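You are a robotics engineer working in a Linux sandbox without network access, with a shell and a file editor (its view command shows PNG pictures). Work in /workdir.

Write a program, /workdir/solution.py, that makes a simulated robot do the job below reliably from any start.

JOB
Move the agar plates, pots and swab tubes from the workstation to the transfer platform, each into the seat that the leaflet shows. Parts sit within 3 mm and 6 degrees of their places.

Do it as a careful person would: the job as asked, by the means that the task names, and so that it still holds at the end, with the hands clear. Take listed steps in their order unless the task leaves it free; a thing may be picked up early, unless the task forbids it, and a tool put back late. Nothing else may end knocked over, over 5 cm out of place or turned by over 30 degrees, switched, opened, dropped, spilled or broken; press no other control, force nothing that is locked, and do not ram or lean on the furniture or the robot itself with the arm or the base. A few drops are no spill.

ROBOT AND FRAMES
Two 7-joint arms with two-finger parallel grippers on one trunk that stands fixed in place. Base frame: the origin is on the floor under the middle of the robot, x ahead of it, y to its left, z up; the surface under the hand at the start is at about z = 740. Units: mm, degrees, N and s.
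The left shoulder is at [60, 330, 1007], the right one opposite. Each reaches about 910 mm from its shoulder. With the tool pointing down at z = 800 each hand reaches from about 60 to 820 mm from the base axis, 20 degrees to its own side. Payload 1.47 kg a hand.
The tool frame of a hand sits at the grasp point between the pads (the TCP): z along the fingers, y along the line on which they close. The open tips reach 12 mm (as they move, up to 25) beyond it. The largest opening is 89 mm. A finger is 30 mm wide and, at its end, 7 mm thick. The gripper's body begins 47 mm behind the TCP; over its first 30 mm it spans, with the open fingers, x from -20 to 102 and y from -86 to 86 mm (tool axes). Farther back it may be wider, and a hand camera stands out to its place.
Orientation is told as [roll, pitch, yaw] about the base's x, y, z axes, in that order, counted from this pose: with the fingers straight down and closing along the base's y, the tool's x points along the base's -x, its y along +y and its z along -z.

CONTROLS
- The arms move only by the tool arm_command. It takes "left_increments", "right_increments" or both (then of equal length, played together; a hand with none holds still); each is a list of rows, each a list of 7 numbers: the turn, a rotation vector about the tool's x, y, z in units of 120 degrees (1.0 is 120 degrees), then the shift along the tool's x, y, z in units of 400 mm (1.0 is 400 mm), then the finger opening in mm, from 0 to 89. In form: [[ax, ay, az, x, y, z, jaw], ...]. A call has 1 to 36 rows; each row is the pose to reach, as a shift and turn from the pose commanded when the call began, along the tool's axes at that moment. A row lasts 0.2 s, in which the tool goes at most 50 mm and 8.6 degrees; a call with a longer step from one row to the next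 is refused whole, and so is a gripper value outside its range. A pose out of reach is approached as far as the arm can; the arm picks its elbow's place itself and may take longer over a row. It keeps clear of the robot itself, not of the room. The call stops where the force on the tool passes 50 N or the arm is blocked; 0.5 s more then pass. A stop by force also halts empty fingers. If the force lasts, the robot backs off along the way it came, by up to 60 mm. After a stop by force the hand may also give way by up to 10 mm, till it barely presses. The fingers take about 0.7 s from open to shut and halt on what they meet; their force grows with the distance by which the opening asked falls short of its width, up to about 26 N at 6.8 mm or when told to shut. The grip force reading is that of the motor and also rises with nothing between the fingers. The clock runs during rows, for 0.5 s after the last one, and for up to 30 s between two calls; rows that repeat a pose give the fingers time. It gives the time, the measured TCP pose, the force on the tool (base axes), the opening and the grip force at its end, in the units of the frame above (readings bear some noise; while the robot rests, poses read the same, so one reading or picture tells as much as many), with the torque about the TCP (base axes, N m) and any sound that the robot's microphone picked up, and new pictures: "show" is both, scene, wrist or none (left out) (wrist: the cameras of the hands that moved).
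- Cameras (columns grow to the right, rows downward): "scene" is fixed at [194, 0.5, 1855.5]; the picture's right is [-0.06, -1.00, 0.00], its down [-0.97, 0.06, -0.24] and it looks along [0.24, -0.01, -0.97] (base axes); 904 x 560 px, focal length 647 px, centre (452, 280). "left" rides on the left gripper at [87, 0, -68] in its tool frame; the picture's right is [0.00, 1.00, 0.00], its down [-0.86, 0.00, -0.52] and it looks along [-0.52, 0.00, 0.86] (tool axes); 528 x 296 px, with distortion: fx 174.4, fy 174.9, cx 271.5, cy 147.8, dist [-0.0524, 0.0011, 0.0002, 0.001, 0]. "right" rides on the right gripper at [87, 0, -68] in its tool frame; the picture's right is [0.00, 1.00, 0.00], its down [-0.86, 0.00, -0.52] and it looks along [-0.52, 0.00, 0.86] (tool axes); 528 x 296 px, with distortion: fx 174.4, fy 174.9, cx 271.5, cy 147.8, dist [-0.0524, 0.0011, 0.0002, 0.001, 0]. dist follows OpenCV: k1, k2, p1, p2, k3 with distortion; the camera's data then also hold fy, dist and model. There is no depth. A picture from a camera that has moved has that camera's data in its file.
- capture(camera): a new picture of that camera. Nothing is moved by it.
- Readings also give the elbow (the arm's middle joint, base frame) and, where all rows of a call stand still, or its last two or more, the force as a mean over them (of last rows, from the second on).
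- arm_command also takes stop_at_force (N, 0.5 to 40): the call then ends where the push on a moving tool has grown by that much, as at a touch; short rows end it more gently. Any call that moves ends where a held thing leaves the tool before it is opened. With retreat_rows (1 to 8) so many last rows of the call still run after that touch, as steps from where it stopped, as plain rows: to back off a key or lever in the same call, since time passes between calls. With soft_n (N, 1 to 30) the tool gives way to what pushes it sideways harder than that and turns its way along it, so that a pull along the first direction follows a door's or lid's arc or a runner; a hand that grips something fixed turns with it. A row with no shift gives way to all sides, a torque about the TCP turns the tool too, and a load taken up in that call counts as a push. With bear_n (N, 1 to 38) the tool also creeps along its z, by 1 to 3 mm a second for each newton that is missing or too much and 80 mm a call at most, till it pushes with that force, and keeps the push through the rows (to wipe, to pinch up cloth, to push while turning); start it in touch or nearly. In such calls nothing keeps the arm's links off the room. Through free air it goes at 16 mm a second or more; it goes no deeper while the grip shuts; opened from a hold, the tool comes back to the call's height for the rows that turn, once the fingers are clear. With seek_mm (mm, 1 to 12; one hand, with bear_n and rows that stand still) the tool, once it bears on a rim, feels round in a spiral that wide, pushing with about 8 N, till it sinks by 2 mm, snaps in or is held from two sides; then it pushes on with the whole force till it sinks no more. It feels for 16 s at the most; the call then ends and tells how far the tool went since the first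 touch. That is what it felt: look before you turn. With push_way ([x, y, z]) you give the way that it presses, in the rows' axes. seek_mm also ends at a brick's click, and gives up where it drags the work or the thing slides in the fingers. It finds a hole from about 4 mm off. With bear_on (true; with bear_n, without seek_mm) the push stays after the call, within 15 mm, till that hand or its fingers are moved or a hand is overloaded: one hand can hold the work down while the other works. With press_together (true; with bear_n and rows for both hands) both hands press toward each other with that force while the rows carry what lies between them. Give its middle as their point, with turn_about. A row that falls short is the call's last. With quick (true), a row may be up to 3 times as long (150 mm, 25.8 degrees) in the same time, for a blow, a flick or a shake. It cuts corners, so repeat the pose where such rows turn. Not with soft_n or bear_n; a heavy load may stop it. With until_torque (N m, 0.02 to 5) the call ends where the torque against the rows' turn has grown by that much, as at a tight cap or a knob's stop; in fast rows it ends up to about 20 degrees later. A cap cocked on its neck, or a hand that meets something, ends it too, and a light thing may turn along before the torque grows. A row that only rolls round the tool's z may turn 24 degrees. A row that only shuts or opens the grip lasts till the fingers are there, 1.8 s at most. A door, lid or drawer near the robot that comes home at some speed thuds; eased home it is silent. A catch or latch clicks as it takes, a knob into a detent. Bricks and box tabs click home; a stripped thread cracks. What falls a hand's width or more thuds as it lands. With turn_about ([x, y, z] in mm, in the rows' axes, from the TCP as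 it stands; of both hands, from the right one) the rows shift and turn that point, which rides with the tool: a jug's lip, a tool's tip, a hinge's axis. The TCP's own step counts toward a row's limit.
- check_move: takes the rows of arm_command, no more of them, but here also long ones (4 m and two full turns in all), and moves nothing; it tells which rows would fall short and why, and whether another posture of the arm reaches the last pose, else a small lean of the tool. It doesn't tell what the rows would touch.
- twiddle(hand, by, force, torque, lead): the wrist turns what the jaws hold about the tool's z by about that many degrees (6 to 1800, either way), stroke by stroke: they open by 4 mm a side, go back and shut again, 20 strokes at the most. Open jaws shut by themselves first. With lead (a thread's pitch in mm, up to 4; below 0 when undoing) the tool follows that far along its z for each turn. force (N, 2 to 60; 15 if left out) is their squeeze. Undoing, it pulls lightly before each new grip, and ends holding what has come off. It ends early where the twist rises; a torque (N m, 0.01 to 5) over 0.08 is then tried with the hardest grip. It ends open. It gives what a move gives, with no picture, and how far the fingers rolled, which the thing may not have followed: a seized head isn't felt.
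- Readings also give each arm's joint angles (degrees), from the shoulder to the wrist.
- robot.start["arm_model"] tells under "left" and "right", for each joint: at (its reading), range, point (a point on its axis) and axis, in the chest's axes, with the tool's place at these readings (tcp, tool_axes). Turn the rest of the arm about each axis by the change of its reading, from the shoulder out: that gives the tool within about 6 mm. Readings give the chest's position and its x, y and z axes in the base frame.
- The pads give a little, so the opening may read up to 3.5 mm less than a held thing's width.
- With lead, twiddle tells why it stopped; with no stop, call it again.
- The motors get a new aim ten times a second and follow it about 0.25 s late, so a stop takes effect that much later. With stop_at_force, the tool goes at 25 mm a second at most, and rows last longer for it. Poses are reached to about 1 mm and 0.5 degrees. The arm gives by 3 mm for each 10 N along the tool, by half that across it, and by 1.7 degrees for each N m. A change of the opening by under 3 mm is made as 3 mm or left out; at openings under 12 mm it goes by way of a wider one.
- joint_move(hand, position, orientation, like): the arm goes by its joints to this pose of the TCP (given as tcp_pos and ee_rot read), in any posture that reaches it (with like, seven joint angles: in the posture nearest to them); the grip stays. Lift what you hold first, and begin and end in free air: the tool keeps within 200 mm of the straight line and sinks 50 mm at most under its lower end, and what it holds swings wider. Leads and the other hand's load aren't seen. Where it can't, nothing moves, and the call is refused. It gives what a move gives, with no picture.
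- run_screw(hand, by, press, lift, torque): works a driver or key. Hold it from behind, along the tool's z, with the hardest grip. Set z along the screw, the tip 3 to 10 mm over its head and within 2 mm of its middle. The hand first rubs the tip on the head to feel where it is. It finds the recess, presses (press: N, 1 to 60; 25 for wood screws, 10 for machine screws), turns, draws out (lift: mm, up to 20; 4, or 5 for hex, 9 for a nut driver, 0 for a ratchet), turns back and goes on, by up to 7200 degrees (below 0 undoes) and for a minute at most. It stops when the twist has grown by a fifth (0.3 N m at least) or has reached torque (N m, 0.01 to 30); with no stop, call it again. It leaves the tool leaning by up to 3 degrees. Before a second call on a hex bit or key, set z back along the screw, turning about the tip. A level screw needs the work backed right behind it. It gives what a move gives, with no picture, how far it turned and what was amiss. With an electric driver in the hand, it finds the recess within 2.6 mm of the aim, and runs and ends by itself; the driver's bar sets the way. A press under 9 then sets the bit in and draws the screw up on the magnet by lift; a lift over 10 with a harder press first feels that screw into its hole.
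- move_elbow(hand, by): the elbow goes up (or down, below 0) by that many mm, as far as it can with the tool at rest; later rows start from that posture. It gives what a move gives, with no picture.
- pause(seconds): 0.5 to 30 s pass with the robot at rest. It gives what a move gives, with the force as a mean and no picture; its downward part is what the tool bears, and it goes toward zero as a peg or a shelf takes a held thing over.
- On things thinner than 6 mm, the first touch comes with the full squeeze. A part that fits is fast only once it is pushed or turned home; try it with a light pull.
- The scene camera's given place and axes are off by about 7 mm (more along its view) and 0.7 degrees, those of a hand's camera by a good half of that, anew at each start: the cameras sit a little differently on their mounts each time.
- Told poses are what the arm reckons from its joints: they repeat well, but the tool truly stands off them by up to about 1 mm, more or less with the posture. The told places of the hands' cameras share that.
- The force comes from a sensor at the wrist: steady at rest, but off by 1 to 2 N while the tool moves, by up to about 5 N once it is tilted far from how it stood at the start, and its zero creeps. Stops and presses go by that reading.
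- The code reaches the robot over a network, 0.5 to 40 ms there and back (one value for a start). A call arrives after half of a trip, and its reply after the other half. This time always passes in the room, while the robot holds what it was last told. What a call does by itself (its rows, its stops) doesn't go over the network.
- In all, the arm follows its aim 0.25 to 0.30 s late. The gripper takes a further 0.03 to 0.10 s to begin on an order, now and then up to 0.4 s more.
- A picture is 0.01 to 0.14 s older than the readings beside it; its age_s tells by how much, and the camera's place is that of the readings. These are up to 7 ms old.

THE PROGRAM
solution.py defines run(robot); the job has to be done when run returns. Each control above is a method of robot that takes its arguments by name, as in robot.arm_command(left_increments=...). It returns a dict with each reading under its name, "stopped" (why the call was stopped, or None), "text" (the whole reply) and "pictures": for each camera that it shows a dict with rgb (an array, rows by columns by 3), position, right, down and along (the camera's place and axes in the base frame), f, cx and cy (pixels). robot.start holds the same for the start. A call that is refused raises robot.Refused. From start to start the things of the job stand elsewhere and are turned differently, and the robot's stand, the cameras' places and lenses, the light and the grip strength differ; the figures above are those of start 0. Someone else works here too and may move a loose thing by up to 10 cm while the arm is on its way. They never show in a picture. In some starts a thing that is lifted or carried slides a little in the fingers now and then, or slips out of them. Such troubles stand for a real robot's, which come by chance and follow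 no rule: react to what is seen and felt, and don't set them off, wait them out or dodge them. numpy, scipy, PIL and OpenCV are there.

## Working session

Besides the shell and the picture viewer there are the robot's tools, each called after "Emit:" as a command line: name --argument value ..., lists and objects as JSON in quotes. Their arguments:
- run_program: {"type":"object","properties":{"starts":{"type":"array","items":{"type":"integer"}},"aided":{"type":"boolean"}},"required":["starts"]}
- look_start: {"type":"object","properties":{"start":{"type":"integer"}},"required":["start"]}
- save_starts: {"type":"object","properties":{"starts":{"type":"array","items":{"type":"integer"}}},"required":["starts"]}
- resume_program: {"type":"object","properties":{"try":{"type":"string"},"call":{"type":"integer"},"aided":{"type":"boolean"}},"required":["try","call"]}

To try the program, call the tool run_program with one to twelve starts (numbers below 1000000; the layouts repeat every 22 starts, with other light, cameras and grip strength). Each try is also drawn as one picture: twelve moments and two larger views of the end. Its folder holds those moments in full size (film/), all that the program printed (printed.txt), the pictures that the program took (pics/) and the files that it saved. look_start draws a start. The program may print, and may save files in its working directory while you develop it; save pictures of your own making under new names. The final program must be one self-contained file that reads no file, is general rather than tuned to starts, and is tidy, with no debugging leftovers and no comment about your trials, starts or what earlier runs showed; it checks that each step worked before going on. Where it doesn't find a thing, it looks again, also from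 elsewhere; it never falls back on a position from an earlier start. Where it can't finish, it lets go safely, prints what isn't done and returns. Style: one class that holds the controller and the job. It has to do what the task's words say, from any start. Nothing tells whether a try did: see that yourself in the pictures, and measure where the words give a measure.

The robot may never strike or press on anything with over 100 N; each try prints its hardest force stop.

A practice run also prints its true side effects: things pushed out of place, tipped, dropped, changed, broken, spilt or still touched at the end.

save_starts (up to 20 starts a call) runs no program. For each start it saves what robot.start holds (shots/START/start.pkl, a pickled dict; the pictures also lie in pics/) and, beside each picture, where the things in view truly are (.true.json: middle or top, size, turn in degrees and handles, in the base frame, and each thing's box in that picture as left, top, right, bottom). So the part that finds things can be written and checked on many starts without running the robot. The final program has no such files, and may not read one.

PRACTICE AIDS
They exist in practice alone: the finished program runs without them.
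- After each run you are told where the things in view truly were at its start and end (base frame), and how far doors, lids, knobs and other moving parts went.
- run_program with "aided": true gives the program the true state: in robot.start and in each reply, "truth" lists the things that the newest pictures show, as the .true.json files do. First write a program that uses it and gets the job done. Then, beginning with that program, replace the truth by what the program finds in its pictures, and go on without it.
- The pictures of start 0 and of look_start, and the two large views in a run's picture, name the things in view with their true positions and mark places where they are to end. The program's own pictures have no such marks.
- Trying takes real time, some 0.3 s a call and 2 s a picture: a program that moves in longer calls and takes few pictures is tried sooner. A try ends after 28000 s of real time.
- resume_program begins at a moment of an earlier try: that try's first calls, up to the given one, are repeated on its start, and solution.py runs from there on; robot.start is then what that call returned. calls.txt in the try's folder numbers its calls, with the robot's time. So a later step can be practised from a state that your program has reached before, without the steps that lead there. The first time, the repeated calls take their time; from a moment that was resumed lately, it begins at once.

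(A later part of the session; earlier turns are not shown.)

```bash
        rise = kind.height / 2 * abs(part.axis[2]) + kind.radius * np.hypot(*part.axis[:2])
        return Record(centre=centre, axes=self.frame_along(part.axis), round=True,
                      half=np.array([kind.radius, kind.height / 2]), top=centre[2] + rise)

    def obstacles(self, hand=None, but=()):
        """All known solids except the given parts; with a hand, also the other arm."""
        solids = [self.block(np.array([0, 0, self.table, 0]), ((0, 2000), (-2000, 2000), (-99, 0)))]
        if self.platform is not None:
            solids += [self.block(self.platform, spans)
                       for spans in (DECK, PLATE_ROW, POT_BLOCK, TUBE_BLOCK)]
        if self.rack is not None:
            solids += [self.block(self.rack, spans) for spans in (MAT, RACK)]
        if self.swab_box:
            solids.append(self.swab_box)
        if self.leaflet is not None:
            width, length = SHEET_SIZE
            middle, top = self.placed(self.leaflet, self.on_sheet(0, np.array([0.5, 1]) * length))
            axes = self.turn("yz", [SHEET_LEAN, self.leaflet[3]])
            solids.append(Record(centre=middle, axes=axes, round=False, top=top[2],
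                                 half=np.array([4, width / 2 + 2, length / 2 + 2])))
            solids.append(self.block(self.leaflet, ((105, 195), (-width / 2, width / 2), (0, 170))))
        solids += [self.solid(part) for part in self.parts if part.foot is not None
                   and part.name not in but and not (self.load and part is self.load.part)]
        if hand:
            place = self.pose(HANDS[hand == "right"])[0]
            solids.append(Record(centre=place + 150 * UP, axes=np.eye(3), round=True,
                                 half=np.array([115, 180]), top=place[2] + 330))
        return solids

    @staticmethod
    def distance(solid, points):
        local = (points - solid.centre) @ solid.axes
        if solid.round:
            local = np.column_stack([np.hypot(local[:, 0], local[:, 1]), local[:, 2]])
        excess = np.abs(local) - solid.half
        return np.linalg.norm(np.maximum(excess, 0), axis=1) + np.minimum(excess.max(1), 0)

    def clearance(self, hand, places, axes, balls, solids, enough=30.0):
        """The least gap between the arm and the solids over these poses; -99 if out of reach."""
        arm = self.posture(hand, places, axes)
        if not arm.ok.all():
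            return -99.0
        links = [arm.wrist + 45 * arm.hinge, arm.wrist - 45 * arm.hinge,
                 (arm.wrist + places - 170 * axes[:, :, 2]) / 2]
        links += [arm.wrist - back * arm.forearm for back in (70, 130, 190, 250)]
        points = np.vstack([(balls[0] @ axes.transpose(0, 2, 1) + places[:, None]).reshape(-1, 3),
                            *links])
        radii = np.concatenate([np.tile(balls[1], len(places)),
                                np.repeat([50, 50, 48, 60, 60, 60, 60], len(places))])
        lowest, gap = points[:, 2] - radii, enough
        for solid in solids:
            near = lowest < solid.top + gap
            if near.any():
                gap = min(gap, (self.distance(solid, points[near]) - radii[near]).min())
        return gap

    # ---------------------------------------------------------------- motion

    def pose(self, hand):
        return (np.array(self.state[hand + "_tcp_pos"]),
                self.turn("xyz", self.state[hand + "_ee_rot"]) @ TOOL_DOWN)

    def bearing(self, hand, place):
        offset = place - self.arms[hand].shoulder
        return np.degrees(np.arctan2(offset[1], offset[0]))

    def polar(self, hand, place, axes):
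        """Bearing, radius and height about the shoulder; roll, lean and heading off the bearing."""
        roll, lean, heading = Rotation.from_matrix(axes @ TOOL_DOWN).as_euler("xyz", degrees=True)
        bearing = self.bearing(hand, place)
        radius = np.linalg.norm((place - self.arms[hand].shoulder)[:2])
        return np.array([bearing, radius, place[2], roll, lean, (heading - bearing) % 360])

    def polar_now(self, hand):
        """As polar, with the heading on the side of the last joint's stop where that joint is."""
        now = self.polar(hand, *self.pose(hand))
        by_joint = 180 + self.state[hand + "_joint angles"][6] * (1 if hand == "left" else -1)
        now[5] += 360 * round((by_joint - now[5]) / 360)
        return now

    def sweep(self, hand, corners):
        """Poses one row apart along a path that is straight in polar terms between its corners."""
        rows = []
        for a, b in zip(corners, corners[1:]):
            change = b - a
            length = np.linalg.norm([np.radians(change[0]) * max(a[1], b[1]), *change[1:3]])
            spin = np.hypot(abs(change[0] + change[5]) + abs(change[3]), change[4])
            count = int(np.ceil(max(length / 42, spin / 7.8, 1e-3)))
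            rows += [a + change * (i + 1) / count for i in range(count)]
        bearing, radius, height, roll, lean, heading = np.array(rows).T
        x, y, _ = self.arms[hand].shoulder
        places = np.column_stack([x + radius * np.cos(np.radians(bearing)),
                                  y + radius * np.sin(np.radians(bearing)), height])
        return places, self.turn("xyz", np.column_stack([roll, lean, bearing + heading])) @ TOOL_DOWN

    def route(self, hand, start, goal, balls, solids):
        """The lowest clear way up, across and down between two polar poses, or None."""
        def drop(corner):
            axes = self.sweep(hand, [corner, corner])[1][0]
            return -((balls[0] @ axes.T)[:, 2] - balls[1]).min()

        lowest = self.table + 90 + max(drop(start), drop(goal))
        for margin, rise, radius in product((16, 8), (0, 20, 45, 75, 120, 200), (None, 480)):
            a, b = start.copy(), goal.copy()
            a[2], b[2] = max(a[2], lowest + rise), max(b[2], lowest + rise)
            corners = [a, b]
            if radius:
                corners[1:1] = [np.r_[c[0], min(c[1], radius), c[2:]] for c in (a, b)]
            places, axes = self.sweep(hand, corners)
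            fine = np.vstack([places, (places[1:] + places[:-1]) / 2])
            skip = int(self.posture(hand, places, axes).ok.argmax()) if start[2] > lowest else 0
            keep = np.r_[skip:len(places), len(places) + skip:len(fine)]
            if self.clearance(hand, fine[keep], np.vstack([axes, axes[1:]])[keep], balls,
                              solids) > margin:
                return [start, *corners, goal]
        return None

    def rows(self, hand, origin, places, axes):
        turns = Rotation.from_matrix(origin[1].T @ axes).as_rotvec(degrees=True) / 120
        shifts = (places - origin[0]) @ origin[1] / 400
        return np.column_stack([turns, shifts, np.full(len(places), self.jaw[hand])]).tolist()

    def play(self, hand, places, axes, settle=0, **options):
        """Run through the poses. Tells whether the call was stopped; a lost load is a setback."""
        index = np.r_[:len(places), [len(places) - 1] * settle].astype(int)
        origin = self.pose(hand)
        self.parked.discard(hand)
        for piece in np.array_split(index, -(-len(index) // 36)):
            rows = self.rows(hand, origin, places[piece], axes[piece])
            self.state = self.robot.arm_command(**{hand + "_increments": rows}, **options)
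            self.check_load()
            if self.state["stopped"]:
                return True
            origin = places[piece[-1]], axes[piece[-1]]
        return False

    def check_load(self):
        load = self.load
        if load and self.state[load.hand + "_width"] < 2 * load.part.kind.radius - 6:
            self.load = None
            self.lose(load.part, self.pose(load.hand)[0])
            raise Setback(f"the {load.part.name} slipped out of the fingers")

    def slide(self, hand, place, axes=None, step=40.0, **options):
        """Go straight to a pose. Tells whether the call was stopped."""
        start, start_axes = self.pose(hand)
        turn = Rotation.from_matrix(start_axes.T @ (start_axes if axes is None else axes))
        count = int(np.ceil(max(np.linalg.norm(place - start) / step,
                                np.degrees(turn.magnitude()) / 7.8, 1e-3)))
        shares = np.arange(1, count + 1)[:, None] / count
        return self.play(hand, start + (place - start) * shares,
                         start_axes @ Rotation.from_rotvec(turn.as_rotvec() * shares).as_matrix(),
                         **options)

    def lower(self, hand, place, axes, force=4.0):
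        """Come over the place, then sink to it until something is felt. Tells whether it was."""
        start = self.pose(hand)[0]
        offset = np.linalg.norm((place - start)[:2])
        if offset > 2.5:
            self.slide(hand, np.r_[place[:2], start[2]], axes)
            start = self.pose(hand)[0]
        count = max(2, int(np.ceil(abs(start[2] - place[2]) / 4)))
        places = np.tile(place, (count, 1))
        places[:, 2] = np.linspace(start[2], place[2], count + 1)[1:]
        return self.play(hand, places, np.tile(axes, (count, 1, 1)), stop_at_force=force)

    def set_jaw(self, hand, width):
        self.jaw[hand] = float(np.clip(width, 0, WIDE_OPEN))
        self.slide(hand, self.pose(hand)[0], settle=2)

    def reachable(self, hand, corners):
        """Whether the robot itself finds the path in reach."""
        places, axes = self.sweep(hand, corners)
        index = np.unique(np.linspace(0, len(places) - 1, 36).round().astype(int))
        rows = self.rows(hand, self.pose(hand), places[index], axes[index])
        try:
            return "short" not in self.robot.check_move(**{hand + "_increments": rows})["text"]
        except self.robot.Refused:
            return True

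    def raise_elbow(self, hand):
        place, axes = self.pose(hand)
        sag = (self.posture(hand, place[None], axes[None]).elbow_height[0]
               - self.state[hand + "_elbow"][2])
        if sag > 15:
            try:
                self.state = self.robot.move_elbow(hand=hand, by=float(sag))
            except self.robot.Refused:
                return
            self.check_load()

    def travel(self, hand, place, axes, width=None):
        """Go up, across and down to a pose in free air, with the other arm out of the way."""
        other = HANDS[hand == "right"]
        if other not in self.parked and place[1] * self.arms[other].shoulder[1] > -330 * 330:
            self.park(other)
        start, goal = self.polar_now(hand), self.polar(hand, place, axes)
        widest = max(self.state[hand + "_width"], width or 0)
        corners = self.route(hand, start, goal, self.hand_balls(widest, self.load),
                             self.obstacles(hand))
        if corners is None:
            raise Setback(f"the {hand} hand finds no clear way")
        if corners[1][2] > start[2] + 1 and (width or self.load):
            self.play(hand, *self.sweep(hand, corners[:2]))
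            corners = corners[1:]
        if width:
            self.jaw[hand] = min(width, WIDE_OPEN)
        stopped = self.play(hand, *self.sweep(hand, corners), settle=1)
        if stopped or np.linalg.norm(self.pose(hand)[0] - place) > 8:
            raise Setback(f"the {hand} hand did not get where it should")
        self.raise_elbow(hand)

    def park(self, hand):
        side = 1 if hand == "left" else -1
        place = self.arms[hand].shoulder + [215, 70 * side, 40]
        heading = 90 if self.polar_now(hand)[5] < 180 else 270
        self.travel(hand, place, self.attitude(0, self.bearing(hand, place) + heading))
        self.parked.add(hand)

    # ---------------------------------------------------------------- pictures

    def camera(self, view, mount=None):
        """The camera's true place and axes: those that were told, corrected for its mount."""
        if mount is None:
            mount = self.mount[view.hand] if view.hand else np.zeros(6)
        return (view.place + view.axes @ mount[:3],
                view.axes @ Rotation.from_rotvec(mount[3:], degrees=True).as_matrix())

    def project(self, view, points, mount=None):
        """Pixels of points; those well outside the field of view land outside the picture."""
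        place, axes = self.camera(view, mount)
        local = (points - place) @ axes
        depth = np.maximum(local[..., 2], 1e-3)
        x, y = local[..., 0] / depth, local[..., 1] / depth
        shrink = np.minimum(1, 2.4 / np.maximum(np.hypot(x, y), 1e-9))
        x, y = x * shrink, y * shrink
        k1, k2, p1, p2, k3 = view.dist
        r2 = x * x + y * y
        gain = 1 + r2 * (k1 + r2 * (k2 + r2 * k3))
        bent = np.stack([x * gain + 2 * p1 * x * y + p2 * (r2 + 2 * x * x),
                         y * gain + 2 * p2 * x * y + p1 * (r2 + 2 * y * y)], -1)
        return bent * view.lens[[0, 1], [0, 1]] + view.lens[:2, 2]

    def rays(self, view, pixels):
        flat = cv2.undistortPoints(np.array(pixels, float).reshape(-1, 1, 2), view.lens, view.dist)
        return self.unit(np.insert(flat[:, 0], 2, 1, axis=1) @ self.camera(view)[1].T)

    def at_height(self, view, pixels, height):
        place, rays = self.camera(view)[0], self.rays(view, pixels)
        return place + rays * (height - place[2]) / np.minimum(rays[:, 2:], -0.02)

    @staticmethod
    def sample(image, pixels):
        flat = pixels.reshape(-1, pixels.shape[-2], 2).astype(np.float32)
        values = cv2.remap(image, flat, None, cv2.INTER_LINEAR, borderMode=cv2.BORDER_REPLICATE)
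        return values.reshape(pixels.shape[:-1] + image.shape[2:])

    def shown(self, view, pixels):
        """Which pixels lie in the picture and clear of the hand."""
        return self.sample(view.free, pixels) > 0.99

    def as_view(self, picture, hand=None):
        axes = np.column_stack([picture["right"], picture["down"], picture["along"]])
        lens = np.array([[picture["f"], 0, picture["cx"]],
                         [0, picture.get("fy", picture["f"]), picture["cy"]], [0, 0, 1]])
        return Record(hand=hand, place=np.array(picture["position"], float), lens=lens,
                      axes=Rotation.from_matrix(axes).as_matrix(), blobs={},
                      dist=np.array(picture.get("dist", np.zeros(5)), float))

    def table_white(self, picture):
        """The camera's reading for a neutral grey as bright as the table in front of the robot."""
        grid = np.array(list(product(range(300, 480, 12), range(-300, 450, 12), [740])), float)
        x, y = self.project(self.as_view(picture), grid).round().astype(int).T
        height, width = picture["rgb"].shape[:2]
        inside = (x >= 0) & (x < width) & (y >= 0) & (y < 0.55 * height)
        return np.median(picture["rgb"][y[inside], x[inside]], axis=0) / TABLE_TINT

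    def look(self, hand):
        picture = self.robot.capture(camera=hand)["pictures"][hand]
        view = self.as_view(picture, hand)
        view.image = cv2.GaussianBlur((picture["rgb"] / self.white[hand]).astype(np.float32),
                                      (0, 0), 0.6)
        view.tool, view.width = self.pose(hand), self.state[hand + "_width"]
        self.mask_hand(view)
        return view

    def mask_hand(self, view):
        hidden = np.zeros(view.image.shape[:2], np.uint8)
        place, axes = self.camera(view)
        for piece in self.hand_pieces(view.width)[:7]:
            points = piece @ view.tool[1].T + view.tool[0]
            pixels = self.project(view, points[(points - place) @ axes[:, 2] > 12])
            cv2.fillConvexPoly(hidden, cv2.convexHull(pixels.round().astype(np.int32)), 1)
        hidden[[0, -1]] = hidden[:, [0, -1]] = 1
        size = 5 if self.mount[view.hand].any() else 15
        view.free = 1 - cv2.dilate(hidden, np.ones((size, size))).astype(np.float32)
        view.blobs = {}

    @staticmethod
    def chroma(rgb):
        """Hue and strength of colours as complex numbers."""
        rgb = np.asarray(rgb)
        red, green, blue = rgb[..., 0], rgb[..., 1], rgb[..., 2]
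        return red - (green + blue) / 2 + 0.866j * (green - blue)

    def blobs(self, view, colour):
        """The patches of one colour, each with how far it extends in every direction."""
        if colour in view.blobs:
            return view.blobs[colour]
        rgb, least, most = COLOURS[colour]
        chroma, value = self.chroma(view.image), view.image.max(2)
        saturation = np.abs(chroma) / (value + 0.04)
        free = view.free.copy()
        if colour == "black":
            closed = cv2.morphologyEx(np.minimum(value, 1), cv2.MORPH_CLOSE, np.ones((41, 41)))
            score, floor = (closed - value) / (closed + 0.04) * free, 0.22
        else:
            turned = chroma / self.chroma(rgb) * abs(self.chroma(rgb))
            score, floor = turned.real - 1.5 * np.abs(turned.imag), 0.035
            rival = ((saturation > most) & (score > 0.1)).astype(np.uint8)
            free[cv2.dilate(cv2.erode(rival, np.ones((2, 2))), np.ones((7, 7))) > 0] = 0
        score = cv2.GaussianBlur(score.astype(np.float32), (0, 0), 0.5)
        crest = np.maximum(0.5 * cv2.dilate(score, np.ones((5, 5))), floor)
        fine = cv2.resize(score - crest, None, fx=ZOOM, fy=ZOOM, interpolation=cv2.INTER_LINEAR)
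        mask = (fine > 0) & (cv2.resize(free, None, fx=ZOOM, fy=ZOOM) > 0.5)
        mask = cv2.morphologyEx(mask.astype(np.uint8), cv2.MORPH_OPEN, np.ones((3, 3)))
        inner = cv2.erode(free, np.ones((3, 3)))
        found = []
        for contour in cv2.findContours(mask, cv2.RETR_EXTERNAL, cv2.CHAIN_APPROX_NONE)[0]:
            area = cv2.contourArea(contour) / ZOOM ** 2
            if area < 10:
                continue
            outline = (contour[:, 0] + 0.5) / ZOOM - 0.5
            along = outline @ RING[:, :2].T
            tips = outline[along.argmax(0)]
            middle = (outline.min(0) + outline.max(0)) / 2
            core = middle + (tips - middle) * np.array([0.25, 0.5, 0.75])[:, None, None]
            if not least <= np.percentile(self.sample(saturation, core), 70) <= most:
                continue
            found.append(Record(view=view, outline=outline, middle=middle, tips=tips, area=area,
                                extent=along.max(0) + 0.25 / ZOOM,
                                valid=self.sample(inner, tips) > 0.99,
                                value=np.median(self.sample(value, core))))
        view.blobs[colour] = found
        return found

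    def extent(self, view, points, mount=None):
        return (self.project(view, points, mount) @ RING[:, :2].T).max(0)

    # ---------------------------------------------------------------- platform and leaflet

    @staticmethod
    def polygon(corners, spacing):
        """Points along the sides of a polygon, and the directions of the sides there."""
        corners = np.array(corners, float)
        points, tangents = [], []
        for a, b in zip(corners, np.roll(corners, -1, axis=0)):
            length = np.linalg.norm(b - a)
            shares = np.linspace(0, 1, int(length / spacing) + 3)[1:-1, None]
            points.append(a + (b - a) * shares)
            tangents.append(np.tile((b - a) / length, (len(shares), 1)))
        return np.vstack(points), np.vstack(tangents)

    def platform_outline(self):
        curves = [self.polygon([(x0, y0, z), (x0, y1, z), (x1, y1, z), (x1, y0, z)], 6)
                  for (x0, x1), (y0, y1), (_, z) in (PLATE_ROW, POT_BLOCK, TUBE_BLOCK)]
        curves += [(RING * kind.bore + [x, y, FLOOR + kind.depth], np.cross(UP, RING))
                   for kind in KINDS for x, y in kind.seats]
        return [np.vstack(column) for column in zip(*curves)]

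    def plan_outline(self):
        (x0, x1), (y0, y1), _ = DECK
        rings = [RING * kind.radius + [x, y, 0] for kind in (PLATE, POT) for x, y in kind.seats]
        curves = [self.polygon(self.on_plan(ring[::2]), 99) for ring in rings]
        curves.append(self.polygon(self.on_plan([(x0, y0), (x0, y1), (x1, y1), (x1, y0)]), 4))
        half, length = SHEET_SIZE[0] / 2, SHEET_SIZE[1]
        curves.append(self.polygon(self.on_sheet(np.array([-half, half, half, -half]),
                                                 np.array([3, 3, length, length])), 12))
        return [np.vstack(column) for column in zip(*curves)]

    def edges(self, view, points, tangents, mount, reach):
        """For model points, the strongest edges within reach pixels across their curves."""
        pixels = self.project(view, points, mount)
        normals = self.unit(self.project(view, points + tangents, mount) - pixels)[:, ::-1] * [-1, 1]
        steps = np.arange(-reach - 1, reach + 1.01, 0.25)
        profile = self.sample(view.image, pixels[:, None] + normals[:, None] * steps[:, None])
        slope, steps = np.linalg.norm(profile[:, 8:] - profile[:, :-8], axis=2), steps[4:-4]
        best = (slope * np.exp(-0.5 * (steps / reach) ** 2)).argmax(1)
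        found = pixels + normals * steps[best, None]
        good = ((best > 0) & (best < len(steps) - 1) & (slope.max(1) > 0.08)
                & self.shown(view, pixels) & self.shown(view, found))
        return good, found[good], normals[good]

    def align(self, views, outline, start, prior, spread, reaches):
        """Fit a fixture's place (4 values) and the camera's mount (6) to the edges in the views.

        Gives those values and the number of edge points that agree with them.
        """
        x = np.array(start, float)
        for reach in reaches:
            points, tangents = self.placed(x, outline[0]), outline[1] @ self.turn("z", x[3]).T
            matches = [self.edges(view, points, tangents, x[4:], reach) for view in views]

            def misfit(trial):
                moved = self.placed(trial, outline[0])
                return np.concatenate([
                    ((self.project(view, moved[good], trial[4:]) - found) * normals).sum(1)
                    for view, (good, found, normals) in zip(views, matches)])

            x = self.solve(misfit, x, prior, spread, reach / 4, 1.5, 3)
        return x, int((np.abs(misfit(x)) < 0.6).sum())

    def spot_platform(self, view):
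        """The platform's rough place from its amber block and the black one beside it, or None."""
        spans = np.array(TUBE_BLOCK, float)
        size, middle = np.ptp(spans[:2], axis=1), spans.mean(1)
        for blob in sorted(self.blobs(view, "amber"), key=lambda b: -b.area)[:2]:
            flat = self.at_height(view, blob.outline, self.table + spans[2, 1])[:, :2]
            centre, sides, yaw = cv2.minAreaRect(flat.astype(np.float32))
            if blob.valid.mean() < 0.85 or np.abs(np.sort(sides) - size - 10).max() > 28:
                continue
            options = []
            for heading in yaw + 90 * (sides[0] > sides[1]) + np.array([0, 180]):
                place = np.array([*centre, self.table, (heading + 180) % 360 - 180])
                place[:2] = self.placed(place, -middle)[:2]
                probes = self.placed(place, [(87, y, POT_BLOCK[2][1]) for y in (-25, 32, 95)])
                options.append((self.sample(view.image, self.project(view, probes)).mean(), place))
            return min(options, key=lambda option: option[0])[1]
        return None

    def calibrate(self, hand, views, settled):
        """Fit the hand camera's mount on the platform, and the platform too unless it is settled."""
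        corners = np.array(list(product(*TUBE_BLOCK)), float)
        prior = np.r_[self.platform, np.zeros(6)]
        spread = np.r_[[0] * 4 if settled else [40, 40, 0.7, 10], 6, 6, 8, 0.7, 0.7, 0.7]
        blocks = []
        for view in views:
            expected = self.extent(view, self.placed(prior, corners))
            gaps = [(np.abs(blob.extent - expected)[blob.valid].mean(), i)
                    for i, blob in enumerate(self.blobs(view, "amber")) if blob.valid.mean() > 0.4]
            if gaps and min(gaps)[0] < 18:
                blocks.append(view.blobs["amber"][min(gaps)[1]])
        x = prior
        if blocks:
            def misfit(trial):
                moved = self.placed(trial, corners)
                return np.concatenate([(self.extent(b.view, moved, trial[4:]) - b.extent)[b.valid]
                                       for b in blocks])

            for scale in (8, 3, 1):
                x = self.solve(misfit, x, prior, spread, scale, 2, 3)
        x, agreeing = self.align(views, self.platform_outline(), x, prior, spread, (5, 4, 3, 2, 2))
        if agreeing < 110 * len(views):
            return False
        self.platform, self.table, self.mount[hand] = x[:4], x[2], x[4:]
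        for view in views:
            self.mask_hand(view)
        return True

    def spot_leaflet(self, views):
        """The leaflet's place from the look of its plan, or None."""
        patches = [([(x, y) for x in (66, 108) for y in (-45, -75, -115, -152)], COLOURS["amber"][0]),
                   ([(x, y) for x in (64, 110) for y in (-22, 32, 95, 154)], (0.25, 0.25, 0.25)),
                   ([(x, y) for x in (-30, 30) for y in (-152, -78, 0, 78, 152)], (0.9, 0.9, 0.9)),
                   ([(x, y) for x in (-70, 145) for y in (-150, -75, 0, 75, 150)], (1.5, 1.5, 1.4))]
        probes = self.on_plan(np.vstack([points for points, _ in patches]))
        pattern = np.vstack([[rgb] * len(points) for points, rgb in patches]).ravel()
        pattern = self.unit(pattern - pattern.mean())
        anchor = self.on_plan(np.mean(TUBE_BLOCK, axis=1))
        guesses = []
        for view in views:
            for blob in self.blobs(view, "amber"):
                centre = self.at_height(view, blob.middle, self.table + anchor[2])[0]
                if blob.valid.all() and self.within(self.platform, centre)[0] > DECK[0][1]:
                    guesses += [np.r_[centre - self.turn("z", yaw) @ anchor, yaw]
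                                for yaw in self.platform[3] + np.arange(-30, 31, 2.5)]
        if not guesses:
            return None
        points = np.array([self.placed(guess, probes) for guess in guesses])
        votes = np.zeros(len(guesses))
        for view in views:
            pixels = self.project(view, points)
            seen = self.sample(view.image, pixels).reshape(len(guesses), -1)
            likeness = self.unit(seen - seen.mean(1, keepdims=True)) @ pattern
            votes += np.maximum(likeness - 0.5, 0) * (self.shown(view, pixels).mean(1) > 0.7)
        if votes.max() < 0.3:
            return None
        return self.fit_leaflet(views, guesses[votes.argmax()])

    def fit_leaflet(self, views, place):
        start = np.r_[place, self.mount[views[0].hand]]
        return self.align(views, self.plan_outline(), start, start, [10, 10, 1, 4] + [0] * 6,
                          (4, 3, 2, 1.5))[0][:4]

    def read_plan(self, views):
        """The parts in loading order, each with its seat, or None if the plan is not legible."""
        parts = []
        for kind in KINDS:
            tints = []
            for x, y in kind.seats:
                points = self.placed(self.leaflet,
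                                     self.on_plan(RING[::4] * kind.radius * 0.35 + [x, y, 0]))
                readings = []
                for view in views:
                    pixels = self.project(view, points)
                    if self.shown(view, pixels).all():
                        readings.append((np.linalg.det(np.cov(pixels.T)),
                                         self.sample(view.image, pixels).mean(0)))
                if not readings:
                    return None
                sizes, colours = zip(*readings)
                tints.append(np.average(colours, axis=0, weights=np.square(sizes)))
            tints = np.array(tints)
            tints = self.unit((tints - tints.mean(0)).ravel())
            matches = []
            for order in permutations(kind.colours):
                palette = np.array([COLOURS[colour][0] for colour in order])
                matches.append((self.unit((palette - palette.mean(0)).ravel()) @ tints, order))
            (second, _), (best, order) = sorted(matches)[-2:]
            if best < 0.8 or 1 - second < 1.5 * (1 - best):
                return None
            parts += [Record(name=f"{colour} {kind.name}", kind=kind, colour=colour, seat=seat,
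                             foot=None, axis=UP, steady=False, sights=[], last=None, seated=False,
                             tries=0) for colour, seat in zip(order[::-1], kind.seats[::-1])]
        return parts

    def spot_swab_box(self, views):
        """A solid round the large pink print of the box of swabs, if there is one."""
        height, best = self.table + SWAB_BOX_HEIGHT, None
        for view in views:
            outlines = [self.at_height(view, blob.outline, height)
                        for blob in self.blobs(view, "pink")]
            outlines = [o for o in outlines if 90 < np.ptp(o, axis=0).max() < 260]
            if outlines:
                points = np.vstack(outlines)
                span = np.linalg.norm(points.mean(0) - view.place)
                if best is None or span < best[0]:
                    best = span, points
        if best is None:
            return None
        low, high = best[1].min(0), best[1].max(0)
        spans = [(low[0], max(high[0], low[0] + 110)), (low[1] - 5, high[1] + 5), (self.table, height)]
        return self.block(np.zeros(4), spans)
EOF
```

```text
(no output)
```

```bash
cd /workdir && wc src/cell.py && sed -n 1,420p src/cell.py
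```

```text
  781  4612 41069 src/cell.py
"""Load the transfer platform with agar plates, pots and swab tubes as its leaflet shows.

Both hand cameras are calibrated on the platform, the seats are read from the leaflet's plan, and
the parts are found by their colours. Each part is then taken with a grasp that is checked against
a model of the room, lowered into its seat by feel and checked by sight. A part that one arm cannot
seat in one go is first set down where the other can take it. Units: mm, degrees and N.
"""
from itertools import permutations, product
from types import SimpleNamespace as Record

import cv2
import numpy as np
from scipy.spatial.transform import Rotation

HANDS = ("right", "left")
UP = np.array([0.0, 0.0, 1.0])
TOOL_DOWN = np.diag([-1.0, 1.0, -1.0])
WIDE_OPEN = 89.0

# The platform. Its frame lies on the table under the middle of the plate row, x toward its back.
FLOOR = 52.0
DECK = ((-45, 120), (-165, 165), (0, FLOOR))
PLATE_ROW = ((-44, 40.2), (-163.7, 163.7), (FLOOR, 56))
POT_BLOCK = ((56, 118.4), (-32.2, 162), (FLOOR, 66))
TUBE_BLOCK = ((56, 118.4), (-162.8, -34), (FLOOR, 79.8))

# The parts, measured from their feet. The mark is the coloured cylinder (radius, from, to), the
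# seats run from left to right, and the kinds stand in the order of the leaflet's steps.
KINDS = (
    Record(name="agar plate", radius=28.5, height=16.0, mark=(26.1, 9.0, 10.4), grip=12.0,
           bore=28.3, depth=4.0, colours=("brown", "red", "yellow", "purple"),
           seats=((0, 117), (0, 39), (0, -39), (0, -117))),
    Record(name="pot", radius=21.0, height=71.0, mark=(20.9, 56.8, 70.6), grip=64.0,
           bore=18.4, depth=14.0, colours=("green", "orange", "blue"),
           seats=((87, 126), (87, 63), (87, 0))),
    Record(name="swab tube", radius=7.5, height=85.0, mark=(7.3, 64.0, 85.0), grip=76.0,
           bore=7.0, depth=27.8, colours=("pink", "black", "green"),
           seats=((87, -55), (87, -95), (87, -135))),
)
PLATE, POT, TUBE = KINDS

# Colours as shares of the table's brightness, with the range of their saturation.
COLOURS = {
    "brown": ((0.54, 0.43, 0.38), 0.12, 0.42), "red": ((0.72, 0.34, 0.33), 0.25, 9),
    "yellow": ((1.17, 1.06, 0.53), 0.25, 0.68), "purple": ((0.68, 0.48, 0.80), 0.15, 9),
    "green": ((0.38, 0.84, 0.50), 0.15, 9), "orange": ((1.30, 0.69, 0.33), 0.42, 9),
    "blue": ((0.38, 0.62, 1.11), 0.28, 9), "pink": ((1.30, 0.72, 1.00), 0.12, 9),
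    "black": ((0.30, 0.30, 0.30), 0, 0.3), "amber": ((1.30, 0.98, 0.15), 0.6, 9),
}
TABLE_TINT = np.array([0.96, 1.02, 1.02])
SPECIMEN_HUE = 34.0

# The leaflet leans back from its lower edge and bears the platform's plan to scale.
SHEET_SIZE, SHEET_LEAN = (420.0, 305.0), 29.3
PLAN_SCALE, PLAN_ORIGIN = 0.373, (133.2, 55.0)

# The workstation, in the frame of its tube rack.
MAT = ((-251, 34), (-80, 190), (0, 6))
RACK = ((-18, 18), (-66, 66), (0, 32))
RACK_PITCH = 45.0
SWAB_BOX_HEIGHT = 80.0

ANGLES = np.linspace(0, 2 * np.pi, 32, endpoint=False)
RING = np.column_stack([np.cos(ANGLES), np.sin(ANGLES), 0 * ANGLES])
ZOOM = 2


class Setback(Exception):
    """A step did not work out; the job goes on from what is seen next."""


class Loader:
    """The controller and the job."""

    def __init__(self, robot):
        self.robot = robot
        self.state = robot.start
        self.jaw = dict.fromkeys(HANDS, WIDE_OPEN)
        self.mount = {hand: np.zeros(6) for hand in HANDS}
        self.arms = {hand: self.arm_geometry(hand) for hand in HANDS}
        self.white = {hand: self.table_white(robot.start["pictures"][hand]) for hand in HANDS}
        self.table = 740.0
        self.platform = self.leaflet = self.rack = self.swab_box = None
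        self.parts = []
        self.load = None
        self.parked = set()

    # ---------------------------------------------------------------- geometry

    @staticmethod
    def unit(vector):
        return vector / (np.linalg.norm(vector, axis=-1, keepdims=True) + 1e-12)

    @staticmethod
    def turn(axes, angles):
        return Rotation.from_euler(axes, angles, degrees=True).as_matrix()

    @staticmethod
    def angle(a, b):
        return np.degrees(np.arctan2(np.linalg.norm(np.cross(a, b), axis=-1), (a * b).sum(-1)))

    def attitude(self, lean, heading):
        """Tool axes with a level closing line; a positive lean lifts the camera's side."""
        return self.turn("yz", [lean, heading]) @ TOOL_DOWN

    def frame_along(self, axis):
        """The least rotation that takes the vertical onto the axis."""
        hinge = self.unit(np.cross(UP, axis)) * self.angle(UP, axis)
        return Rotation.from_rotvec(hinge, degrees=True).as_matrix()

    def placed(self, place, points):
        """Base coordinates of points given in the frame (x, y, z, yaw) of a fixture."""
        return np.asarray(points, float) @ self.turn("z", place[3]).T + place[:3]

    def within(self, place, points):
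        return (np.asarray(points, float) - place[:3]) @ self.turn("z", place[3])

    def cylinder(self, foot, axis, radius, heights):
        frame = self.frame_along(axis)
        return np.vstack([(RING * radius + UP * height) @ frame.T + foot for height in heights])

    @staticmethod
    def on_sheet(right, up):
        """Points of the leaflet's face in the leaflet's frame."""
        right, up = np.broadcast_arrays(right, up)
        lean = np.radians(SHEET_LEAN)
        return np.stack([up * np.sin(lean), -right, up * np.cos(lean)], -1)

    def on_plan(self, points):
        """Where the leaflet draws points of the platform."""
        points = np.asarray(points, float)
        return self.on_sheet(PLAN_ORIGIN[0] - PLAN_SCALE * points[..., 1],
                             PLAN_ORIGIN[1] + PLAN_SCALE * points[..., 0])

    @staticmethod
    def solve(misfit, start, prior, spread, scale, noise, rounds):
        """Robust least squares with a Gaussian prior; a spread of zero holds a value fixed."""
        x, spread = np.array(start, float), np.asarray(spread, float)
        free = np.flatnonzero(spread)
        for _ in range(rounds):
            errors = misfit(x)
            slope = np.column_stack([(misfit(x + 0.01 * np.eye(len(x))[i]) - errors) / 0.01
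                                     for i in free])
            weighted = slope.T / (1 + (errors / scale) ** 2) / noise ** 2
            stiffness = spread[free] ** -2.0
            x[free] -= np.linalg.solve(weighted @ slope + np.diag(stiffness),
                                       weighted @ errors + stiffness * (x - prior)[free])
        return x

    # ---------------------------------------------------------------- the robot and the room

    def arm_geometry(self, hand):
        model = self.robot.start["arm_model"][hand]
        points, axes = np.array(model["point"]), np.array(model["axis"])
        shoulder, elbow, wrist = points[[1, 3, 5]]
        to_tool, along = model["tcp"] - wrist, np.array(model["tool_axes"])[2]
        bend = self.angle(wrist - elbow, axes[4])
        return Record(shoulder=shoulder + self.robot.start["chest position"],
                      upper=np.linalg.norm(elbow - shoulder), fore=np.linalg.norm(wrist - elbow),
                      bend=np.radians(min(bend, 180 - bend)), tool=abs(to_tool @ along),
                      offset=np.linalg.norm(np.cross(to_tool, along)))

    def posture(self, hand, places, axes):
        """The elbow-up postures for many tool poses, and whether the arm can take them."""
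        arm, along = self.arms[hand], axes[:, :, 2]
        hub = places - arm.tool * along - arm.shoulder
        hinge = np.cross(UP, self.unit(hub * [1, 1, 0]))
        for _ in range(10):
            hinge = self.unit(hinge - along * (hinge * along).sum(1, keepdims=True))
            crank = np.cross(along, hinge)
            wrist = hub - arm.offset * crank
            span = np.linalg.norm(wrist, axis=1)
            out = self.unit(wrist * [1, 1, 0])
            side = np.cross(UP, out)
            cosine = (arm.fore ** 2 + span ** 2 - arm.upper ** 2) / (2 * arm.fore * span)
            slope = (np.arcsin(wrist[:, 2] / span) - np.arccos(np.clip(cosine, -1, 1)))[:, None]
            forearm = out * np.cos(slope - arm.bend) + UP * np.sin(slope - arm.bend)
            cross = np.cross(forearm, along)
            cross *= np.where((cross * side).sum(1, keepdims=True) < 0, -1, 1)
            hinge = hinge + self.unit(cross + 0.03 * side)
        hinge = self.unit(hinge)
        slack = arm.upper + arm.fore - span
        twist, roll = self.angle(hinge, side), self.angle(axes[:, :, 0], crank)
        wrist = wrist + arm.shoulder
        return Record(wrist=wrist, forearm=forearm, hinge=hinge, slack=slack, twist=twist,
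                      flex=self.angle(forearm, along),
                      elbow_height=wrist[:, 2] - arm.fore * np.sin(slope[:, 0]),
                      ok=(slack > 2.5) & (span > 190) & (roll < 163) & (twist < 75))

    @staticmethod
    def fingertip(width):
        """How far the fingertips reach beyond the TCP at this opening."""
        return np.sqrt(55.0 ** 2 - (width / 2 - 9) ** 2) - 29.4

    def hand_pieces(self, width):
        """Points on the convex pieces of the hand, in tool axes; the finger blades come first."""
        tip, gap = self.fingertip(width), width / 2
        finger = [((-15, 15, gap, gap + 7, tip), (-15, 15, gap, gap + 11, tip - 36)),
                  ((-15, 15, gap, gap + 15, tip - 36), (-13, 13, gap + 3, gap + 41, tip - 60)),
                  ((-13, 13, gap + 3, gap + 41, tip - 66), (-12, 12, 20, 58, -97))]
        body = [((-20, 20, -50, 50, -47), (-38, 38, -44, 44, -150)),
                ((76, 104, -15, 15, -58), (76, 112, -15, 15, -100)),
                ((76, 90, -6, 6, -82), (32, 46, -6, 6, -122)),
                ((-64, -36, -25, 25, -78), (-64, -36, -25, 25, -120))]
        pieces = []
        for (near, far), signs in [(f, (1, -1)) for f in finger] + [(b, (1,)) for b in body]:
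            near, far = np.array(near, float), np.array(far, float)
            sizes = (far[1] - far[0], far[3] - far[2], near[4] - far[4])
            a, b, c = np.meshgrid(*[np.linspace(0, 1, int(size / 14) + 2) for size in sizes])
            skin = (a % 1 == 0) | (b % 1 == 0) | (c == 0)
            a, b, ends = a[skin], b[skin], near + (far - near) * c[skin, None]
            points = np.column_stack([ends[:, 0] + (ends[:, 1] - ends[:, 0]) * a,
                                      ends[:, 2] + (ends[:, 3] - ends[:, 2]) * b, ends[:, 4]])
            pieces += [points * [1, sign, 1] for sign in signs]
        return pieces

    def hand_balls(self, width, load=None):
        """The hand, with what it holds, as centres in tool axes and radii."""
        pieces = self.hand_pieces(width)
        radii = [np.full(len(piece), 0.0 if i < 2 else 3.0) for i, piece in enumerate(pieces)]
        pieces.append(np.outer([-165, -195, -225, -255], UP))
        radii.append(np.full(4, 48.0))
        if load:
            kind = load.part.kind
            heights = np.linspace(0, kind.height, int(kind.height / 20) + 2)
            pieces.append(np.vstack([self.cylinder(load.foot, load.axis, radius, heights)[::3]
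                                     for radius in (kind.radius, kind.radius / 2)]))
            radii.append(np.zeros(len(pieces[-1])))
        return np.vstack(pieces), np.concatenate(radii)

    def block(self, place, spans):
        spans = np.array(spans, float)
        return Record(centre=self.placed(place, spans.mean(1)), axes=self.turn("z", place[3]),
                      half=np.ptp(spans, axis=1) / 2, round=False, top=place[2] + spans[2, 1])

    def solid(self, part):
        kind = part.kind
        centre = part.foot + part.axis * kind.height / 2
        rise = kind.height / 2 * abs(part.axis[2]) + kind.radius * np.hypot(*part.axis[:2])
        return Record(centre=centre, axes=self.frame_along(part.axis), round=True,
                      half=np.array([kind.radius, kind.height / 2]), top=centre[2] + rise)

    def obstacles(self, hand=None, but=()):
        """All known solids except the given parts; with a hand, also the other arm."""
        solids = [self.block(np.array([0, 0, self.table, 0]), ((0, 2000), (-2000, 2000), (-99, 0)))]
        if self.platform is not None:
            solids += [self.block(self.platform, spans)
                       for spans in (DECK, PLATE_ROW, POT_BLOCK, TUBE_BLOCK)]
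        if self.rack is not None:
            solids += [self.block(self.rack, spans) for spans in (MAT, RACK)]
        if self.swab_box:
            solids.append(self.swab_box)
        if self.leaflet is not None:
            width, length = SHEET_SIZE
            middle, top = self.placed(self.leaflet, self.on_sheet(0, np.array([0.5, 1]) * length))
            axes = self.turn("yz", [SHEET_LEAN, self.leaflet[3]])
            solids.append(Record(centre=middle, axes=axes, round=False, top=top[2],
                                 half=np.array([4, width / 2 + 2, length / 2 + 2])))
            solids.append(self.block(self.leaflet, ((105, 195), (-width / 2, width / 2), (0, 170))))
        solids += [self.solid(part) for part in self.parts if part.foot is not None
                   and part.name not in but and not (self.load and part is self.load.part)]
        if hand:
            place = self.pose(HANDS[hand == "right"])[0]
            solids.append(Record(centre=place + 150 * UP, axes=np.eye(3), round=True,
                                 half=np.array([115, 180]), top=place[2] + 330))
        return solids

    @staticmethod
    def distance(solid, points):
        local = (points - solid.centre) @ solid.axes
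        if solid.round:
            local = np.column_stack([np.hypot(local[:, 0], local[:, 1]), local[:, 2]])
        excess = np.abs(local) - solid.half
        return np.linalg.norm(np.maximum(excess, 0), axis=1) + np.minimum(excess.max(1), 0)

    def clearance(self, hand, places, axes, balls, solids, enough=30.0):
        """The least gap between the arm and the solids over these poses; -99 if out of reach."""
        arm = self.posture(hand, places, axes)
        if not arm.ok.all():
            return -99.0
        links = [arm.wrist + 45 * arm.hinge, arm.wrist - 45 * arm.hinge,
                 (arm.wrist + places - 170 * axes[:, :, 2]) / 2]
        links += [arm.wrist - back * arm.forearm for back in (70, 130, 190, 250)]
        points = np.vstack([(balls[0] @ axes.transpose(0, 2, 1) + places[:, None]).reshape(-1, 3),
                            *links])
        radii = np.concatenate([np.tile(balls[1], len(places)),
                                np.repeat([50, 50, 48, 60, 60, 60, 60], len(places))])
        lowest, gap = points[:, 2] - radii, enough
        for solid in solids:
            near = lowest < solid.top + gap
            if near.any():
                gap = min(gap, (self.distance(solid, points[near]) - radii[near]).min())
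        return gap

    # ---------------------------------------------------------------- motion

    def pose(self, hand):
        return (np.array(self.state[hand + "_tcp_pos"]),
                self.turn("xyz", self.state[hand + "_ee_rot"]) @ TOOL_DOWN)

    def bearing(self, hand, place):
        offset = place - self.arms[hand].shoulder
        return np.degrees(np.arctan2(offset[1], offset[0]))

    def polar(self, hand, place, axes):
        """Bearing, radius and height about the shoulder; roll, lean and heading off the bearing."""
        roll, lean, heading = Rotation.from_matrix(axes @ TOOL_DOWN).as_euler("xyz", degrees=True)
        bearing = self.bearing(hand, place)
        radius = np.linalg.norm((place - self.arms[hand].shoulder)[:2])
        return np.array([bearing, radius, place[2], roll, lean, (heading - bearing) % 360])

    def polar_now(self, hand):
        """As polar, with the heading on the side of the last joint's stop where that joint is."""
        now = self.polar(hand, *self.pose(hand))
        by_joint = 180 + self.state[hand + "_joint angles"][6] * (1 if hand == "left" else -1)
        now[5] += 360 * round((by_joint - now[5]) / 360)
        return now

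    def sweep(self, hand, corners):
        """Poses one row apart along a path that is straight in polar terms between its corners."""
        rows = []
        for a, b in zip(corners, corners[1:]):
            change = b - a
            length = np.linalg.norm([np.radians(change[0]) * max(a[1], b[1]), *change[1:3]])
            spin = np.hypot(abs(change[0] + change[5]) + abs(change[3]), change[4])
            count = int(np.ceil(max(length / 42, spin / 7.8, 1e-3)))
            rows += [a + change * (i + 1) / count for i in range(count)]
        bearing, radius, height, roll, lean, heading = np.array(rows).T
        x, y, _ = self.arms[hand].shoulder
        places = np.column_stack([x + radius * np.cos(np.radians(bearing)),
                                  y + radius * np.sin(np.radians(bearing)), height])
        return places, self.turn("xyz", np.column_stack([roll, lean, bearing + heading])) @ TOOL_DOWN

    def route(self, hand, start, goal, balls, solids):
        """The lowest clear way up, across and down between two polar poses, or None."""
        def drop(corner):
            axes = self.sweep(hand, [corner, corner])[1][0]
            return -((balls[0] @ axes.T)[:, 2] - balls[1]).min()

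        lowest = self.table + 90 + max(drop(start), drop(goal))
        for margin, rise, radius in product((16, 8), (0, 20, 45, 75, 120, 200), (None, 480)):
            a, b = start.copy(), goal.copy()
            a[2], b[2] = max(a[2], lowest + rise), max(b[2], lowest + rise)
            corners = [a, b]
            if radius:
                corners[1:1] = [np.r_[c[0], min(c[1], radius), c[2:]] for c in (a, b)]
            places, axes = self.sweep(hand, corners)
            fine = np.vstack([places, (places[1:] + places[:-1]) / 2])
            skip = int(self.posture(hand, places, axes).ok.argmax()) if start[2] > lowest else 0
            keep = np.r_[skip:len(places), len(places) + skip:len(fine)]
            if self.clearance(hand, fine[keep], np.vstack([axes, axes[1:]])[keep], balls,
                              solids) > margin:
                return [start, *corners, goal]
        return None

    def rows(self, hand, origin, places, axes):
        turns = Rotation.from_matrix(origin[1].T @ axes).as_rotvec(degrees=True) / 120
        shifts = (places - origin[0]) @ origin[1] / 400
        return np.column_stack([turns, shifts, np.full(len(places), self.jaw[hand])]).tolist()

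    def play(self, hand, places, axes, settle=0, **options):
        """Run through the poses. Tells whether the call was stopped; a lost load is a setback."""
        index = np.r_[:len(places), [len(places) - 1] * settle].astype(int)
        origin = self.pose(hand)
        self.parked.discard(hand)
        for piece in np.array_split(index, -(-len(index) // 36)):
            rows = self.rows(hand, origin, places[piece], axes[piece])
            self.state = self.robot.arm_command(**{hand + "_increments": rows}, **options)
            self.check_load()
            if self.state["stopped"]:
                return True
            origin = places[piece[-1]], axes[piece[-1]]
        return False

    def check_load(self):
        load = self.load
        if load and self.state[load.hand + "_width"] < 2 * load.part.kind.radius - 6:
            self.load = None
            self.lose(load.part, self.pose(load.hand)[0])
            raise Setback(f"the {load.part.name} slipped out of the fingers")

    def slide(self, hand, place, axes=None, step=40.0, **options):
        """Go straight to a pose. Tells whether the call was stopped."""
        start, start_axes = self.pose(hand)
        turn = Rotation.from_matrix(start_axes.T @ (start_axes if axes is None else axes))
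        count = int(np.ceil(max(np.linalg.norm(place - start) / step,
                                np.degrees(turn.magnitude()) / 7.8, 1e-3)))
        shares = np.arange(1, count + 1)[:, None] / count
        return self.play(hand, start + (place - start) * shares,
                         start_axes @ Rotation.from_rotvec(turn.as_rotvec() * shares).as_matrix(),
                         **options)

    def lower(self, hand, place, axes, force=4.0):
        """Come over the place, then sink to it until something is felt. Tells whether it was."""
        start = self.pose(hand)[0]
        offset = np.linalg.norm((place - start)[:2])
        if offset > 2.5:
            self.slide(hand, np.r_[place[:2], start[2]], axes)
            start = self.pose(hand)[0]
        count = max(2, int(np.ceil(abs(start[2] - place[2]) / 4)))
        places = np.tile(place, (count, 1))
        places[:, 2] = np.linspace(start[2], place[2], count + 1)[1:]
        return self.play(hand, places, np.tile(axes, (count, 1, 1)), stop_at_force=force)

    def set_jaw(self, hand, width):
        self.jaw[hand] = float(np.clip(width, 0, WIDE_OPEN))
        self.slide(hand, self.pose(hand)[0], settle=2)

    def reachable(self, hand, corners):
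        """Whether the robot itself finds the path in reach."""
        places, axes = self.sweep(hand, corners)
        index = np.unique(np.linspace(0, len(places) - 1, 36).round().astype(int))
        rows = self.rows(hand, self.pose(hand), places[index], axes[index])
        try:
            return "short" not in self.robot.check_move(**{hand + "_increments": rows})["text"]
        except self.robot.Refused:
            return True

    def raise_elbow(self, hand):
        place, axes = self.pose(hand)
```

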